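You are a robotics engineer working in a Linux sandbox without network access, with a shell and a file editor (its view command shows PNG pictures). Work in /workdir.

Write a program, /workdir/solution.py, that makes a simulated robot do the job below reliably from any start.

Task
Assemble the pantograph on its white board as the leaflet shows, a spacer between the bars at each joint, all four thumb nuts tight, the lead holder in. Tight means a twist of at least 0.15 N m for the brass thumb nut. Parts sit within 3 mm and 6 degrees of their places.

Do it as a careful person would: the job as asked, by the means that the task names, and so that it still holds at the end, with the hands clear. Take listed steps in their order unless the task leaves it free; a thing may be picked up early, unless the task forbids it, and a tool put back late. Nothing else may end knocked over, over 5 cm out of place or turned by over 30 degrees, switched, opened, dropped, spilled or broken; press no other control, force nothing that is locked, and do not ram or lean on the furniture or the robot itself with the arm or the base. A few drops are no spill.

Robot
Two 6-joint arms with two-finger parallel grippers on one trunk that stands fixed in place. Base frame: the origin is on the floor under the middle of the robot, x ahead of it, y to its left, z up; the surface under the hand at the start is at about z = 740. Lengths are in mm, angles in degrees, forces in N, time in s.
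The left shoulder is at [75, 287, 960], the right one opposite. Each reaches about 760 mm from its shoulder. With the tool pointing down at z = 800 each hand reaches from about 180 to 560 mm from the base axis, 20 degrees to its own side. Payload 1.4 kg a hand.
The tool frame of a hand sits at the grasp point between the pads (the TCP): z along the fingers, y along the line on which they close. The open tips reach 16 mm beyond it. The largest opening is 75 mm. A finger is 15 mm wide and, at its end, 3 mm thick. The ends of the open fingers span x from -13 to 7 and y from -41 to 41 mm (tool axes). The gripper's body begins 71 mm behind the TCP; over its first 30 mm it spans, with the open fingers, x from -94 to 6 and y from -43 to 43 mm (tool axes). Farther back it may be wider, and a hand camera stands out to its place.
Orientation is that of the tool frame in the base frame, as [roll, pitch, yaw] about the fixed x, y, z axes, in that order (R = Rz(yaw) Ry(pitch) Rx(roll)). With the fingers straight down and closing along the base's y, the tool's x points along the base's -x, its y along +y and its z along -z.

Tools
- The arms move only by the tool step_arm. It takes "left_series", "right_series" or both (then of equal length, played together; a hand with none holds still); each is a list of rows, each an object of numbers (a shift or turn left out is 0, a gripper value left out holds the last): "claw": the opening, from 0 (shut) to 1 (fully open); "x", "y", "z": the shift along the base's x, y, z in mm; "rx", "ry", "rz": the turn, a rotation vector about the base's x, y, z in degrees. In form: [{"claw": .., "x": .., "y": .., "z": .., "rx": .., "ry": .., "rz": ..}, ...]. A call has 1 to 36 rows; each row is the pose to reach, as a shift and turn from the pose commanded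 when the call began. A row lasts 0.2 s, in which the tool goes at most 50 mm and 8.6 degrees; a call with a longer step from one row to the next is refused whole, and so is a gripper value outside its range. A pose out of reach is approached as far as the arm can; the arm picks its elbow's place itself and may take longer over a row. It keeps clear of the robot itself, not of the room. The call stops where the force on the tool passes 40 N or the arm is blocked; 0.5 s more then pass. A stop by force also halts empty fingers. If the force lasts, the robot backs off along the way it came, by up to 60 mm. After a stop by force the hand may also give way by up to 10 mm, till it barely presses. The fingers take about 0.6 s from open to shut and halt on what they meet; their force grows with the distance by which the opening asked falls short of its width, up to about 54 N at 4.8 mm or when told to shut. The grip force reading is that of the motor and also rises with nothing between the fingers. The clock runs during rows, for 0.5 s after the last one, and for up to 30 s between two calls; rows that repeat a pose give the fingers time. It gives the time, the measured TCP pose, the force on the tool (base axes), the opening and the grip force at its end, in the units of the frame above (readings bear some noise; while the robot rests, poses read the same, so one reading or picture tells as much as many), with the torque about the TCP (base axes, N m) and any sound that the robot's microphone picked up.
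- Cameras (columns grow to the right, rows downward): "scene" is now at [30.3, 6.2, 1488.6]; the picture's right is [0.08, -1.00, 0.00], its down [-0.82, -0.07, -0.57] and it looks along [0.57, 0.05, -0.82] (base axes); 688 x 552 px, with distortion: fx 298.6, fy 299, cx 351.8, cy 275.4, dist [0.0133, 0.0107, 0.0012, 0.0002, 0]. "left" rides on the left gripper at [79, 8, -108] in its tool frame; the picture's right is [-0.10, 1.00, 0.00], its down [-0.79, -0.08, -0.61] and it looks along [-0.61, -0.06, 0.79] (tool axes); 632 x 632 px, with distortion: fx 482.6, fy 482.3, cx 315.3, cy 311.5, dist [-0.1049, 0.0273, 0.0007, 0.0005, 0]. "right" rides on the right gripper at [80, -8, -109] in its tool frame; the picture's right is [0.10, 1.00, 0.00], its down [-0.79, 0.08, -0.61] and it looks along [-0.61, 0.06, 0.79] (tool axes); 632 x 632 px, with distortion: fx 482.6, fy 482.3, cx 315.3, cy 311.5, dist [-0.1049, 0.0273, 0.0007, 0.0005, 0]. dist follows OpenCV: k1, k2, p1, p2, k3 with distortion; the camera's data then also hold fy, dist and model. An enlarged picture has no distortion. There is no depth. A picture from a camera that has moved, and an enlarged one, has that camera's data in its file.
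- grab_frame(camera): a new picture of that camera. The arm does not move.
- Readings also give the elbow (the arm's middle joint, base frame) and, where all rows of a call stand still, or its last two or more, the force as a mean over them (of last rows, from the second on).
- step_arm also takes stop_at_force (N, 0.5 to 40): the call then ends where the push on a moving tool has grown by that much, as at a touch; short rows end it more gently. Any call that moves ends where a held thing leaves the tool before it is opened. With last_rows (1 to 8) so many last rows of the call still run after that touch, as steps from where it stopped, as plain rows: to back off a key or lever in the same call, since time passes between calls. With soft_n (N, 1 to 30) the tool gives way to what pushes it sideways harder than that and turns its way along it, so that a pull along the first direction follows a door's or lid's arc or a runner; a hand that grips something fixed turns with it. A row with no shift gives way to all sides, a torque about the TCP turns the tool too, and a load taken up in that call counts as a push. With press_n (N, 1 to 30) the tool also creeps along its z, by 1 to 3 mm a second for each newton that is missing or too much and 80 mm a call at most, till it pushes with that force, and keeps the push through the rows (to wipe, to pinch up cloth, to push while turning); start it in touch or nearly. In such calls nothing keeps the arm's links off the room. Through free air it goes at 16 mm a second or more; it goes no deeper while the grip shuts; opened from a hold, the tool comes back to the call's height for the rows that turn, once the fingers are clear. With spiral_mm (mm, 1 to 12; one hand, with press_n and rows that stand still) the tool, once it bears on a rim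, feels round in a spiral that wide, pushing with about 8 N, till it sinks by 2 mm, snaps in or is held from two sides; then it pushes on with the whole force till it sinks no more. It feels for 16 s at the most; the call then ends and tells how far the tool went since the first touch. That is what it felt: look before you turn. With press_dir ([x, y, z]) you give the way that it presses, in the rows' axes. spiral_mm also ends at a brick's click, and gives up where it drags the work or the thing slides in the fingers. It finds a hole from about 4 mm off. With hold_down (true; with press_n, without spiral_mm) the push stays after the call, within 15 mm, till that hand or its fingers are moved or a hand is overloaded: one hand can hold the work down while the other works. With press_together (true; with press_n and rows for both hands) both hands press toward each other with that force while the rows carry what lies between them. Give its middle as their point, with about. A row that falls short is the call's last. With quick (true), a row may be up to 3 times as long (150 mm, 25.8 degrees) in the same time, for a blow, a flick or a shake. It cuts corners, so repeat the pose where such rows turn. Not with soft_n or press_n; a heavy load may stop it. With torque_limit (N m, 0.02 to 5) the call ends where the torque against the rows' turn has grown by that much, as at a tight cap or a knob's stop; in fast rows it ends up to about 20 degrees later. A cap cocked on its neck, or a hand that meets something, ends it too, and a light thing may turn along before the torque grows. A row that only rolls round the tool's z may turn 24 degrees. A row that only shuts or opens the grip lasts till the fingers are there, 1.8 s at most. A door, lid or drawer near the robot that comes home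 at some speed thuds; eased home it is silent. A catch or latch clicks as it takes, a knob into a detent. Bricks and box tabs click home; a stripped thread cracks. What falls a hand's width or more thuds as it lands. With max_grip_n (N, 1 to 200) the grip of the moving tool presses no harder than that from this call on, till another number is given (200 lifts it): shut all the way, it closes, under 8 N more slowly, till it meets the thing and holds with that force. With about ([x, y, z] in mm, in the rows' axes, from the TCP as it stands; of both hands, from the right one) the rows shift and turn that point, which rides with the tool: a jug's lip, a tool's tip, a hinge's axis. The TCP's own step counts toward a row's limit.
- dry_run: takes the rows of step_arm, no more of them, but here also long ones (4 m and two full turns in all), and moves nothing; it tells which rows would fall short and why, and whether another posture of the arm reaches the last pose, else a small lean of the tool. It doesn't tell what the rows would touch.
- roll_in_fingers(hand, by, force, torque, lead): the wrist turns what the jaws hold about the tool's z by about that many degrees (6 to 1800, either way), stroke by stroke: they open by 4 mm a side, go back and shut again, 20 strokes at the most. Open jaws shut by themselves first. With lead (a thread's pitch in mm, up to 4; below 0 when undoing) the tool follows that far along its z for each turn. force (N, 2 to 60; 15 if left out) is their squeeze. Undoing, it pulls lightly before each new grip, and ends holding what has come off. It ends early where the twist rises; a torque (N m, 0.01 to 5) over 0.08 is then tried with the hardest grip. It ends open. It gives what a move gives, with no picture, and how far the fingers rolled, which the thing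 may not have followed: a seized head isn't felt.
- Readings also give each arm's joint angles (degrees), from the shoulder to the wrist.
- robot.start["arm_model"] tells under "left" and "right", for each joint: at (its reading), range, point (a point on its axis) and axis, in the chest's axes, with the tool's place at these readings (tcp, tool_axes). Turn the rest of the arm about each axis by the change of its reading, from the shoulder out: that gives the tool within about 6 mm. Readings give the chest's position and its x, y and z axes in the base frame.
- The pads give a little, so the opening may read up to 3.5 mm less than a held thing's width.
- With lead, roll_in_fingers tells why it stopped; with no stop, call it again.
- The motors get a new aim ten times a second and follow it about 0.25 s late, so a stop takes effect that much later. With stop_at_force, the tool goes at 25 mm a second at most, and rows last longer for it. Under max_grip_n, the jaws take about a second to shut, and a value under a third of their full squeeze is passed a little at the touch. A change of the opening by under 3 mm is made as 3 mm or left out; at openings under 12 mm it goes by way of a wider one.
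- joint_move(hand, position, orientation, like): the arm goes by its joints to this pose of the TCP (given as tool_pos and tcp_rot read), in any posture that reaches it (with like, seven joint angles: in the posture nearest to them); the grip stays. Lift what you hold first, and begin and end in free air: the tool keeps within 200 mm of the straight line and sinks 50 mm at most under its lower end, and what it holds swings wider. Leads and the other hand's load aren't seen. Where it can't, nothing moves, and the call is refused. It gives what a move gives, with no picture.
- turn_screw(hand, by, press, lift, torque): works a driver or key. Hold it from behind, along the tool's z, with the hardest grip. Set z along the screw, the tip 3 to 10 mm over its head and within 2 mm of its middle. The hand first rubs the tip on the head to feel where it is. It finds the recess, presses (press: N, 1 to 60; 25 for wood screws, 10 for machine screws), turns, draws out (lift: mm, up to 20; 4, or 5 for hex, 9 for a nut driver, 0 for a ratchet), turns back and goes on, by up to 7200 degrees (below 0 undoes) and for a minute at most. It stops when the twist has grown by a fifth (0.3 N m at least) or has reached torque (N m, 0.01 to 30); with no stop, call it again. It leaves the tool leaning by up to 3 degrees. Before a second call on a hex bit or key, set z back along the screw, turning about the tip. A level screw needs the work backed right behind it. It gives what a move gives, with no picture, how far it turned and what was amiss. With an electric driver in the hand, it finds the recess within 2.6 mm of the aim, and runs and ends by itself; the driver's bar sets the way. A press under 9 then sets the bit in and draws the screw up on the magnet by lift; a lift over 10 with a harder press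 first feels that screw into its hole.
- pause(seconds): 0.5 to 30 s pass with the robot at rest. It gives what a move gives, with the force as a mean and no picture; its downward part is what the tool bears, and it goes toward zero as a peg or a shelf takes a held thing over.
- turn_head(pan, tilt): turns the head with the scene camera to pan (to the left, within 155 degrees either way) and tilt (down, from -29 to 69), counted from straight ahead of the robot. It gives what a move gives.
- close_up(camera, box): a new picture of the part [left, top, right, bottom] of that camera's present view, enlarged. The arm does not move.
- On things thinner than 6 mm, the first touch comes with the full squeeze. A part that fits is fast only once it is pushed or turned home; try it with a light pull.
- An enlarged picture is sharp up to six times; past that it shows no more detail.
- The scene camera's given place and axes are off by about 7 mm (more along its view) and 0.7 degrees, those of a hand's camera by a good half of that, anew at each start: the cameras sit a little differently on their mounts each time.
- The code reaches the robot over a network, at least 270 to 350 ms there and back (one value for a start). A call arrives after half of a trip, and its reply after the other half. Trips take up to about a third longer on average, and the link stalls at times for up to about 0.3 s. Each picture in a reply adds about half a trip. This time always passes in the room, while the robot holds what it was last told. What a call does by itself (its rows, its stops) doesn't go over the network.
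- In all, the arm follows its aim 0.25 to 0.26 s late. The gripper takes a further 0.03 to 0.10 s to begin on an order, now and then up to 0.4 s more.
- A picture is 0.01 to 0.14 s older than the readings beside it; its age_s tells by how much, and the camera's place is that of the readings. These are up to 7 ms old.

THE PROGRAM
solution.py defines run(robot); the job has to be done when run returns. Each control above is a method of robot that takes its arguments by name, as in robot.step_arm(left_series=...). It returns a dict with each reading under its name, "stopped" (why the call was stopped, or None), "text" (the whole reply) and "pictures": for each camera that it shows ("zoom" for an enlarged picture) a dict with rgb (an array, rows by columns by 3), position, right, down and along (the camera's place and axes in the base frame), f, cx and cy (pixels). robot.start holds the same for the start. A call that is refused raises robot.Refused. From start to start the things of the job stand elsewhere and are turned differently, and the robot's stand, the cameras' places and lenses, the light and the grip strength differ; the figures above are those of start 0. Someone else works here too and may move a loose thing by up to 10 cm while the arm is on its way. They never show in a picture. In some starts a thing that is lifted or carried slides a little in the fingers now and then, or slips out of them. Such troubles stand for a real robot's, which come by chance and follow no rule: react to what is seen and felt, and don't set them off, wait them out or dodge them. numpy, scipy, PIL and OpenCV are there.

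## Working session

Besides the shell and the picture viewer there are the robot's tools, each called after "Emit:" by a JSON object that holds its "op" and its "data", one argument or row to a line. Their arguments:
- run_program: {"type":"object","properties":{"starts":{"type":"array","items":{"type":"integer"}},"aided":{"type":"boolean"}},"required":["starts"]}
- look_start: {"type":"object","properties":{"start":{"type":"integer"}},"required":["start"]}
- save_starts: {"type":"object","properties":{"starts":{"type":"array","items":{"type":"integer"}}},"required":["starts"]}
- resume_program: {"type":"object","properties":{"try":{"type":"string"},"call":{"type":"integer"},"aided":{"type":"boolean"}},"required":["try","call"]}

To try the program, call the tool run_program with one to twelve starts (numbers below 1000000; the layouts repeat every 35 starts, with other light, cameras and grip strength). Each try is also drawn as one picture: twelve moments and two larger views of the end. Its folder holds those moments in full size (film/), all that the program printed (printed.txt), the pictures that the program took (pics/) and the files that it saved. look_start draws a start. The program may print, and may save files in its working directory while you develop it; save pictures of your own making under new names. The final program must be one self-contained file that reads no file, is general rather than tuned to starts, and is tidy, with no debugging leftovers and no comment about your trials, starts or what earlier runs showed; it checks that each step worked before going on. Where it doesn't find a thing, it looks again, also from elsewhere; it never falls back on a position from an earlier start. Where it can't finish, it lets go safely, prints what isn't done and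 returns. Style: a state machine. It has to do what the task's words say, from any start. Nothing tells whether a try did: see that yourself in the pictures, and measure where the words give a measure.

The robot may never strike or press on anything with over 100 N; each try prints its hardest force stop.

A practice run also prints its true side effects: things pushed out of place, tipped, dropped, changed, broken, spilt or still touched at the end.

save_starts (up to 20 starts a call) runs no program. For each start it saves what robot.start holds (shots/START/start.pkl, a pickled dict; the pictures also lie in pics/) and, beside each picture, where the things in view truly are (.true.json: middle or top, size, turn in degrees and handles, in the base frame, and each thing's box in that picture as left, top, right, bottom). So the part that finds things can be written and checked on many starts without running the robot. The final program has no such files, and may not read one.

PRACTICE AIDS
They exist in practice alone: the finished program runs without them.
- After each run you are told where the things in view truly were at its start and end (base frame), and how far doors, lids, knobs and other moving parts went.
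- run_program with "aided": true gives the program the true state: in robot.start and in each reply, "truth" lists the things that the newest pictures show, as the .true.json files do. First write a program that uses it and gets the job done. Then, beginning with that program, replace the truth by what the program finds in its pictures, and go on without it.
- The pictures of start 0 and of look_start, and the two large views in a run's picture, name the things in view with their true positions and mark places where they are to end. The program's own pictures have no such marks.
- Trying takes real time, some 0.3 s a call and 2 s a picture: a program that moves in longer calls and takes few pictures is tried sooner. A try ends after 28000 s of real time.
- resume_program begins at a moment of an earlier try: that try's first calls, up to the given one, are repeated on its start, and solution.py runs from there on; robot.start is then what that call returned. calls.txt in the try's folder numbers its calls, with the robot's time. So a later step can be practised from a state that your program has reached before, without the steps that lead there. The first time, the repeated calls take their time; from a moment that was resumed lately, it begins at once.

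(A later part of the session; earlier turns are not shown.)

View /tmp/m1.png

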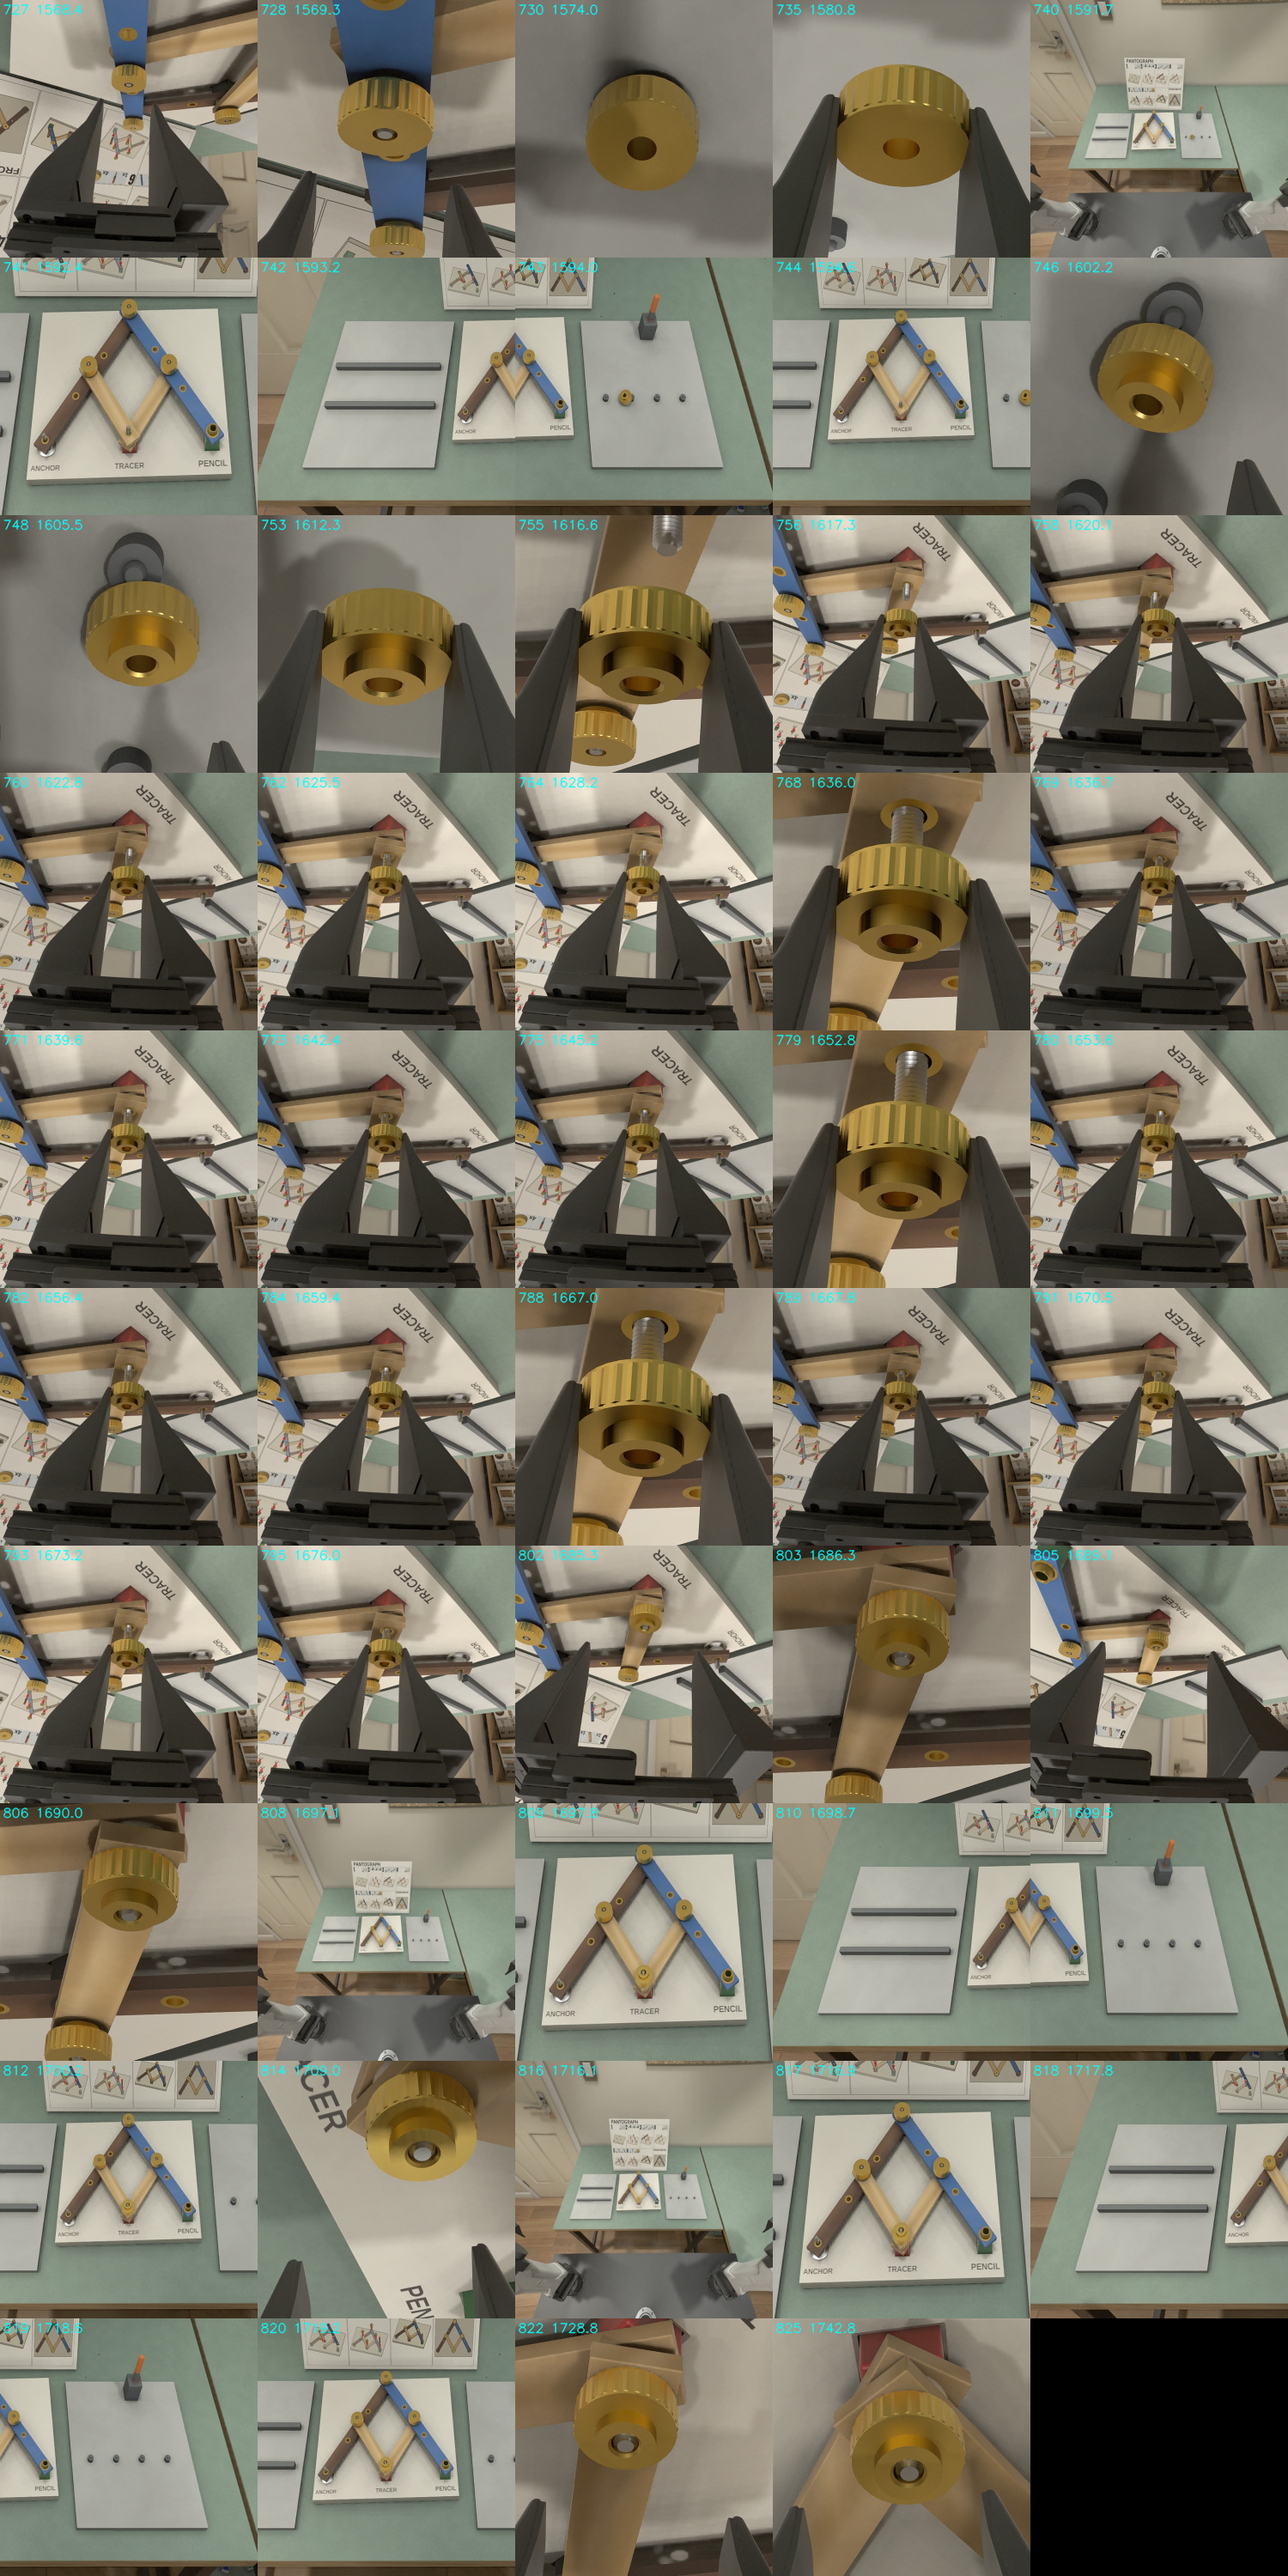

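View /tmp/m2.png

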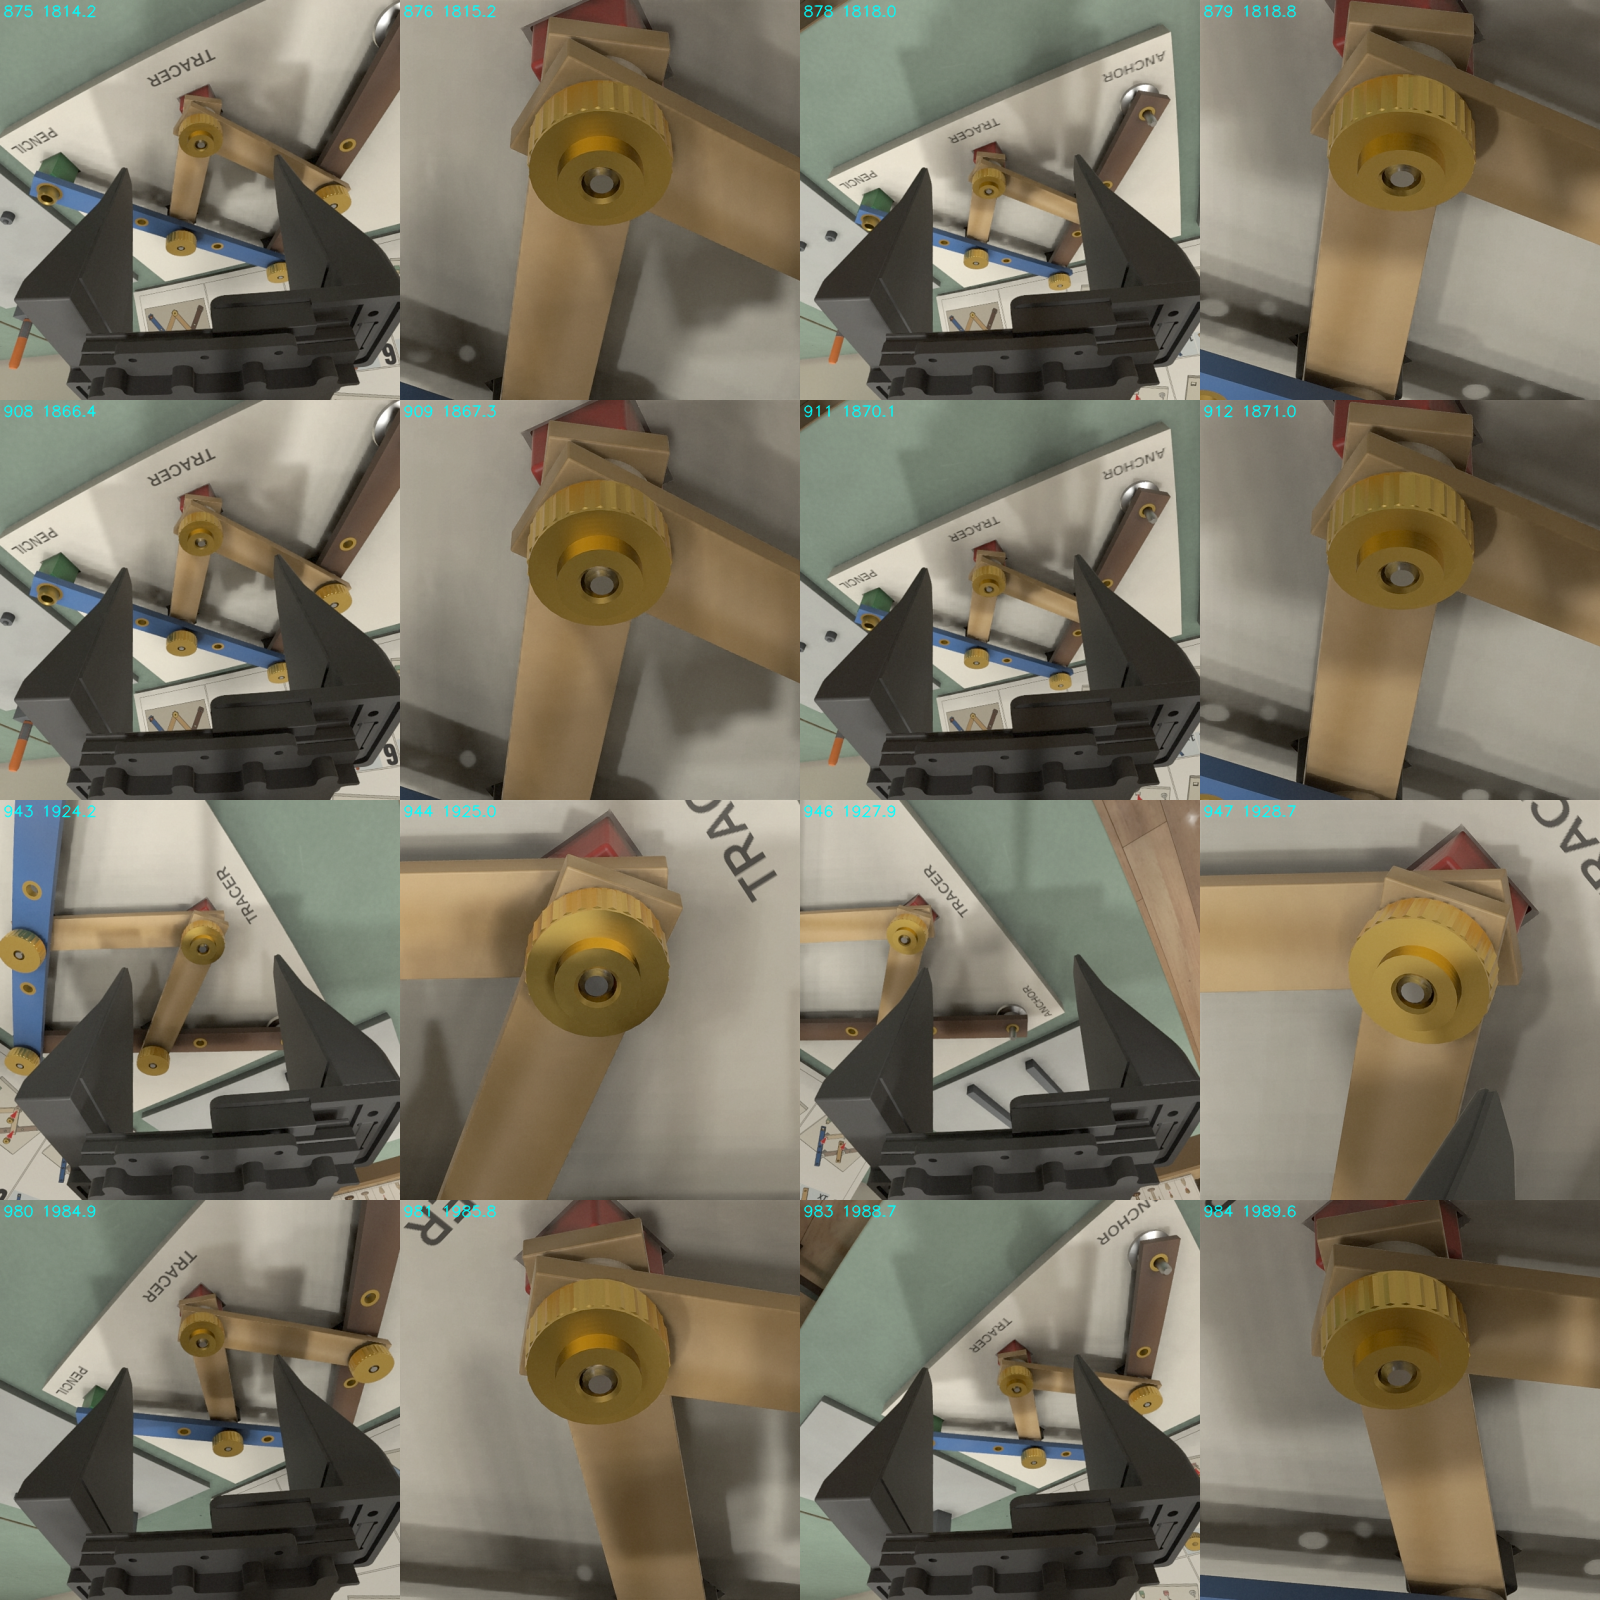

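```bash
cd /workdir; python3 src/pics.py 039_start193 5 300 1149-1172 1205-1245 1278-1313; cp /tmp/m.png /tmp/m1.png; cat src/kinds.py; cat src/parts.py
```

```text
# ---------------------------------------------------------------- the gripper and the kinds of parts

FINGER_NEAR, FINGER_FAR, FINGER_TIP, FULL_OPENING = 5.5, -4.5, 16.0, 75.0
FINGER_SLICES = ((FINGER_TIP, FINGER_FAR, 2.6), (-10.3, -27.0, 7.3), (-35.0, -52.0, 16.5), (-54.0, -96.0, 26.0))
PITCHES = (-32, -24, -12, 0, 10, 20, 28, 35, 40, 44, 48, 52)
ROUND, SQUARE, ANY_LEAN = range(0, 360, 20), range(0, 360, 90), (0, -90, 90)
PLAY, NUT_WIDTH, PADS = 12.0, 25.0, 11 * EZ


@functools.lru_cache
def finger_solids(gap):
    """Both fingers, slice by slice from their tips, and the body that they ride on."""
    shape = Shape()
    for slices, side in itertools.product(zip(FINGER_SLICES, FINGER_SLICES[1:]), (1, -1)):
        shape.hull([[x, side * (gap / 2 + y), z]
                    for z, far, thick in slices for x in (FINGER_NEAR, far) for y in (0, thick)])
    half = max(gap / 2 + 27, 46)
    return shape.block([-97, -half, -92], [7, half, -54])


@functools.lru_cache
def gripper_points(gap):
    """Points on the wrist, on the body with the camera, and on the fingertips, each with the reach it stands for."""
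    solids = finger_solids(gap).solids
    wrist = Shape().block([-96, -30, -150], [-14, 30, -92]).block([-125, -50, -275], [0, 50, -145])
    camera = Shape().block([0, -14, -127], [80, 14, -111])
    camera.hull([[x, y, z] for x, z in ((70, -115), (88, -101), (102, -119), (84, -133)) for y in (-21, 21)])
    groups = (wrist.solids, 22.0, 15), (solids[2:] + camera.solids, 8.0, 5), (solids[:2], 3.0, 1)
    return [(np.concatenate([solid.skin(spacing) for solid in group]), reach) for group, spacing, reach in groups]


def finger_outline(gap):
    """The edges of the fingertips as the hand's own camera sees them."""
    shape = Shape()
    for side in (1, -1):
        points = [[FINGER_NEAR, side * (gap / 2 + y), z] for z, y in ((13.7, 3.0), (-10.3, 7.3), (-19.3, 10.7))]
        tip = [[FINGER_NEAR, side * (gap / 2 + y), 15.95] for y in (1.55, 2.05)]
        for a, b in [*zip(points, points[1:]), *[tip] * 8]:
            shape.line(a, b, EX)
    return shape


@dataclass(eq=False)
class Grasp:
    """A way to hold a part: the tool's pose in its frame, and its width between the fingers.

    The fingers may come askew by an angle about the vertical; the part then turns as they shut.
    """
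    tool: np.ndarray
    width: float
    cost: float
    skew: float = 0.0

    def at(self, T):
        """The tool's pose to take a part that lies at a pose."""
        return skewed(T @ self.tool, self.skew)


def skewed(tools, angle):
    return twist(pose(p=apply(tools, PADS)), stack(0, 0, 0, 0, 0, angle)) @ tools


def grasps(width, anchor, rolls, leans=(0,), depth=5.0, floor=-np.inf, cost=0.0):
    """Grasps with an anchor point a depth up between the fingertips; from above, these stay over a floor."""
    found = []
    for roll, lean, pitch in itertools.product(rolls, leans, PITCHES):
        R = tool_rot(roll, lean + pitch)
        T = pose(R, anchor - R @ [0.5, 0, FINGER_TIP - depth])
        lowest = apply(T, stack([FINGER_NEAR, FINGER_FAR], 0, FINGER_TIP))[:, 2].min()
        found.append(Grasp(raised(T, 0.0 if lean else max(0.0, floor - lowest)), width, cost))
    return found


def end_grasps(length, cost):
    """Grasps of a lying block by its foot and its tip."""
    middle, holds = stack(0, 0, length / 2), grasps(length, np.zeros(3), (0, 180), cost=cost)
    return [replace(hold, tool=pose(turn(2, roll) @ turn(0, 90), middle) @ hold.tool)
            for roll in SQUARE for hold in holds]


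def attitudes(yaws, tilts, rolls=(0,)):
    yaw, lean, roll = combinations(yaws, tilts, rolls).T
    return turn(2, yaw) @ turn(1, lean) @ turn(2, roll)


@dataclass(eq=False)
class Kind:
    """A kind of part.

    Its colour is the least and greatest brightness and the redness and blueness, as logarithms against
    the mats' grey, of the block between the two corners. It rests level or leans in the given attitudes,
    and looks the same after each of so many turns about its z. The releases are the poses, relative to
    a resting place, in which it may be let go so as to end there.
    """
    name: str
    shape: Shape
    colour: tuple
    corners: tuple
    turns: int
    level: np.ndarray
    leaning: np.ndarray
    candidates: list = field(repr=False)
    releases: list = (pose(),)

    def __post_init__(self):
        self.centre, self.size = np.mean(self.corners, 0), np.ptp(self.corners, axis=0)
        self.core = self.centre + self.size * grid((0.3, 0.1), (0.3, 0.3), (0.3, 0.3))
        self.reach = np.abs(self.shape.skin - self.centre).max(0)
        self.span = 2 * norm(self.shape.skin - self.centre).max()
        self.long = self.size[0] > 100
        self.ends = stack([-1, 1], 0, 0) * max(self.reach[0] - 12, 0)
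        leans = np.unique(np.round(tilt(self.level)))
        self.rests = attitudes([0], leans, range(0, 360, 90 if self.turns > 2 else 360))

    def grasps(self):
        """Those candidates in which the gripper touches the part only with its pads."""
        def clear(grasp):
            points = np.concatenate([points for points, _ in gripper_points(grasp.width + 2)[1:]])
            return all(solid.depth(apply(grasp.tool, points)).min() > 0.5 for solid in self.shape.solids)
        return list(filter(clear, self.candidates))

    def likeness(self, rgb, grey):
        """Between 0 and 1: how well each pixel fits its colour."""
        darkest, brightest, red, blue = self.colour
        level = np.log((rgb + 8.0) / (grey + 8.0))
        tint = np.hypot(level[..., 0] - level[..., 1] - red, level[..., 2] - level[..., 1] - blue)
        leeway = 0.09 + 0.22 * math.hypot(red, blue)
        shade = level.max(-1) - np.clip(level.max(-1), darkest, brightest)
        return np.exp(-0.5 * (tint / leeway) ** 2 - 0.5 * (shade / 0.12) ** 2).astype(np.float32)


def block_kind(name, shape, colour, height, neck):
    level = np.r_[attitudes(range(0, 90, 10), [0]), attitudes(range(0, 360, 10), [90])]
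    leaning = attitudes(range(0, 360, 15), (26, 42, 58, 72), (0, 22, 45, 68))
    by_block = grasps(20, stack(0, 0, height - 6), SQUARE, ANY_LEAN, floor=9.0, cost=0.1)
    by_ends = end_grasps(shape.skin[:, 2].max(), cost=1.5)
    return Kind(name, shape, colour, ([-10, -10, 0], [10, 10, height]), 4, level, leaning, by_block + neck + by_ends)


def pivot_kind(name, colour):
    by_stud = grasps(6, stack(0, 0, 31), ROUND, depth=8.0) + grasps(6, stack(0, 0, 40), ROUND, (-90, 90), cost=0.5)
    return block_kind(name, pivot_shape(), colour, 18, by_stud)


def bar_kind(name, colour, half, turns, eyelets):
    """A bar is held by its edges. One that stands on edge is held by its faces and let go aslant, to fall flat."""
    places, yaws = np.arange(-4, 5) * (half - 22) / 4, np.arange(0, 360 / turns, 4)
    by_edges = [grasps(22, stack(x, 0, 3), (0, 180), floor=floor, cost=cost + (x / 110) ** 2)
                for x in places for floor, cost in ((-3.0, 0.0), (0.6, 0.3))]
    by_faces = [replace(hold, tool=pose(turn(0, roll), 3 * EZ) @ hold.tool) for x in places[2:-2] for roll in (-90, 90)
                for hold in grasps(6, stack(x, 0, 7), (0, 180), cost=(x / 110) ** 2)]
    level = attitudes(np.arange(0, 360 / turns, 2.5), [0])
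    leaning = np.concatenate([attitudes(yaws, side * np.array(tilts), [roll]) for side in (1, -1)
                              for tilts, roll in (((7, 14, 22, 33), 0), ((25, 55, 90), 90))])
    releases = [pose(), *(twist(pose(p=-11 * side * EY), stack(0, 0, 0, 60 * side, 0, 0)) for side in (1, -1))]
    return Kind(name, bar_shape(half, eyelets), colour, ([-half, -11, 4], [half, 11, 6]), turns, level, leaning,
                sum(by_edges, by_faces), releases)


def eyelets(*places):
    return [(x * LINK, 3.3, 5.5) for x in places]


BLACK = pivot_kind("black pivot", (-3.0, -0.7, 0.0, 0.02))
RED = pivot_kind("red tracer pivot", (-1.3, 0.4, 0.95, -0.06))
GREEN = block_kind("green pencil socket", socket_shape(), (-1.5, -0.2, -0.5, -0.35), 28,
                   grasps(14, stack(0, 0, 35), ROUND, floor=29.5, cost=0.1))
BROWN = bar_kind("long brown bar", (-1.4, -0.35, 0.29, -0.2), 121.7, 2, eyelets(-1, -1 / 3, 0, 1 / 3, 1))
BLUE = bar_kind("long blue bar", (-1.0, 0.3, -0.4, 0.45), 121.7, 1, eyelets(-1, -1 / 3, 0, 1 / 3) + [(LINK, 7.3, 9.5)])
PALE = bar_kind("short pale bar", (-0.5, 0.5, 0.2, -0.35), 67.4, 2, eyelets(-0.5, 0.5))
SPACER = Kind("spacer", spacer_shape(), (0.1, 1.0, 0.0, -0.02), ([-10, -10, 2], [10, 10, 4]), 18,
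              attitudes([0], [0]), attitudes(range(0, 360, 30), (15, 32, 50, 70)),
              grasps(20, stack(0, 0, 2), ROUND, depth=5.5, floor=-3.5)
              + grasps(20, stack(0, 0, 2), ROUND, floor=0.4, cost=6.0))
NUT = Kind("thumb nut", nut_shape(), (-0.8, 0.6, 0.2, -0.74), ([-12, -12, 4], [12, 12, 13]), 18,
           np.r_[attitudes([0], (0, 180)), attitudes(range(0, 360, 15), [90])],
           attitudes(range(0, 360, 30), (22, 45, 135, 158)),
           grasps(NUT_WIDTH, stack(0, 0, 8.5), ROUND, (0, -90, 90, 180), floor=3.0))
HOLDER = Kind("lead holder", holder_shape(), (-0.9, 0.4, 0.67, -0.6), ([-6, -6, 62], [6, 6, 100]), 18,
              attitudes(range(0, 360, 5), [90]), attitudes(range(0, 360, 6), (72, 82, 98, 108)),
              grasps(12, stack(0, 0, 72), ROUND, ANY_LEAN, cost=0.2) + grasps(12, stack(0, 0, 72), ROUND, depth=9.0))


@dataclass(eq=False)
class Goal:
    """A place on the board.

    A part engages a depth above its seat and is let go a drop above it, after a press that deep.
    """
    kind: Kind
    name: str
    seat: np.ndarray
    depth: float
    drop: float = 0.0
    press: float = 2.0


def in_pocket(kind, spot):
    return Goal(kind, f"{kind.name} in the {spot} pocket", flat(*SPOTS[spot], -POCKET_DEPTH), POCKET_DEPTH)


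def between(kind, a, b, height):
    ends = np.array([SPOTS[a], SPOTS[b]])
    seat = flat(*ends.mean(0), height, heading(ends[1] - ends[0]))
    return Goal(kind, f"{kind.name} from {a} to {b}", seat, STUD_TIP - height)


def on_stud(kind, spot, height, drop):
    return Goal(kind, f"{kind.name} on the {spot} joint", flat(*SPOTS[spot], height), STUD_TIP - height, drop)


JOINTS = ("top", "left", "right", "tracer")
STEPS = (
    [in_pocket(GREEN, "pencil"), in_pocket(RED, "tracer"), *(in_pocket(BLACK, spot) for spot in JOINTS[:3])],
    [between(BROWN, "anchor", "top", 12.0), between(PALE, "tracer", "right", 12.0)],
    [on_stud(SPACER, spot, 18.0, 8.0) for spot in JOINTS],
    [between(PALE, "left", "tracer", 22.0), between(BLUE, "top", "pencil", 22.0)],
    [on_stud(NUT, spot, 28.0, 6.0) for spot in JOINTS],
    [Goal(HOLDER, "lead holder in the socket", flat(*SPOTS["pencil"], SLEEVE_TIP - 38), 38.0, press=8.0)])
GOALS = sum(STEPS, [])
KINDS = (BLUE, BROWN, PALE, HOLDER, GREEN, RED, NUT, BLACK, SPACER)
# ---------------------------------------------------------------- the kit

TABLE, MAT_TOP, BOARD_TOP = 740.0, 749.0, 756.0
SPOTS = {"anchor": (-83, 122), "tracer": (-83, 0), "pencil": (-83, -122),
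         "left": (7, 61), "right": (7, -61), "top": (97, 0)}
POCKETS = ("tracer", "pencil", "left", "right", "top")
LINK = math.dist(SPOTS["left"], SPOTS["top"])
POCKET_DEPTH, STUD_TIP, SLEEVE_TIP = 6.0, 41.0, 35.0


def board_shape():
    """The board's edges, its pockets and its anchor pin; the origin is in the middle of its top."""
    shape = Shape().box([-125, -148, -16], [125, 148, 0], foot=False)
    shape.solids = []
    for spot, out in itertools.product(POCKETS, (EX, EY, -EX, -EY)):
        centre, along = stack(*SPOTS[spot], 0), np.cross(EZ, out)
        shape.line(centre + out * 11.4 - along * 10, centre + out * 11.4 + along * 10)
        for depth, half in ((1.0, 8.0), (POCKET_DEPTH, 5.5)):
            middle = centre + out * 10.4 - EZ * depth
            shape.line(middle - along * half, middle + along * half, EZ, -out, mode=CONCAVE)
    at = SPOTS["anchor"]
    shape.ring(14, 2, at=at).ring(9, 12, at=at).rod(9, 5, 12, at).rod(3, 14, 28, at).ring(2, 30, at=at)
    return shape.drum(14, 0, 2, at).drum(9, 2, 12, at).drum(3, 12, 30, at)


def slab_shape():
    """The bulk of the board, with a slight rise on each pocket so that nothing is laid there."""
    shape = Shape().block([-125, -148, -16], [125, 148, 0])
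    for x, y in map(SPOTS.get, POCKETS):
        shape.block([x - 12, y - 12, -1], [x + 12, y + 12, 0.3])
    return shape


def mat_shape():
    return Shape().box([-150, -130, -9], [150, 130, 0], foot=False)


def rack_shape():
    return Shape().box([-44, -116, 0], [-36, 116, 12], foot=False).box([36, -116, 0], [44, 116, 12], foot=False)


def stands_shape():
    """The holder's stand and the spacers' pedestals on the mat of small parts."""
    shape = Shape().box([102.5, -35, 0], [132.5, -5, 41], foot=False)
    for y in (90, 35, -20, -75):
        shape.drum(6.5, 0, 8, (-25, y))
    return shape


def leaflet_shape():
    """The leaflet, leaning back from its lower edge at the origin."""
    corners = np.array([[0, -210, 8], [0, 210, 8], [150, 210, 268], [150, -210, 268]])
    shape = Shape().hull(np.r_[corners, corners * [1, 1, 0]])
    for a, b in zip(corners, np.roll(corners, 1, 0)):
        shape.line(a, b, -EX)
    return shape


def pivot_shape():
    shape = Shape().box([-10, -10, 0], [10, 10, 18], 0.9).ring(3, 18, mode=CONCAVE)
    return shape.rod(3, 19, 45.5).ring(2, 47).drum(3, 18, 47)


def socket_shape():
    shape = Shape().box([-10, -10, 0], [10, 10, 28], 0.3).ring(7, 28, mode=CONCAVE)
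    return shape.rod(7, 28.5, 39).ring(6, 41).drum(7, 28, 41)


def spacer_shape():
    shape = Shape().ring(10, 4).ring(10, 0, up=-1).ring(3.3, 4, out=0).ring(3.3, 0, up=-1, out=0)
    return shape.rod(10, 0.5, 3.5).drum(10, 0, 4)


def nut_shape():
    shape = Shape().ring(12.3, 13).ring(12.3, 4, up=-1).ring(3.3, 13, out=0).ring(3.3, 0, up=-1, out=0)
    return shape.ring(7, 0, up=-1, out=0).rod(12.3, 4.5, 12.5).drum(12.3, 4, 13).drum(7, 0, 4)


def bar_shape(half, eyelets):
    """A bar along x; an eyelet is its place and its inner and outer radius."""
    shape = Shape().box([-half, -11, 0], [half, 11, 6], 0.3)
    for x, inner, outer in eyelets:
        shape.ring(inner, 6, out=0, at=(x, 0)).ring(outer, 6, out=0, at=(x, 0))
    return shape


def holder_shape():
    shape = Shape().rod(4, 8, 37).rod(6, 39, 97).ring(6, 38, up=-1).ring(6, 62, up=0).ring(4.2, 100)
    return shape.drum(1, 0, 6).drum(4, 6, 38).drum(6, 38, 100)


BOARD, SLAB, MAT, RACK, STANDS, LEAFLET = (
    board_shape(), slab_shape(), mat_shape(), rack_shape(), stands_shape(), leaflet_shape())
PLATFORM = Body(Shape().block([-100, -425, TABLE], [172, 425, 900]), pose())
HOLDER_IN_STAND = flat(117.5, -20, 4)
```

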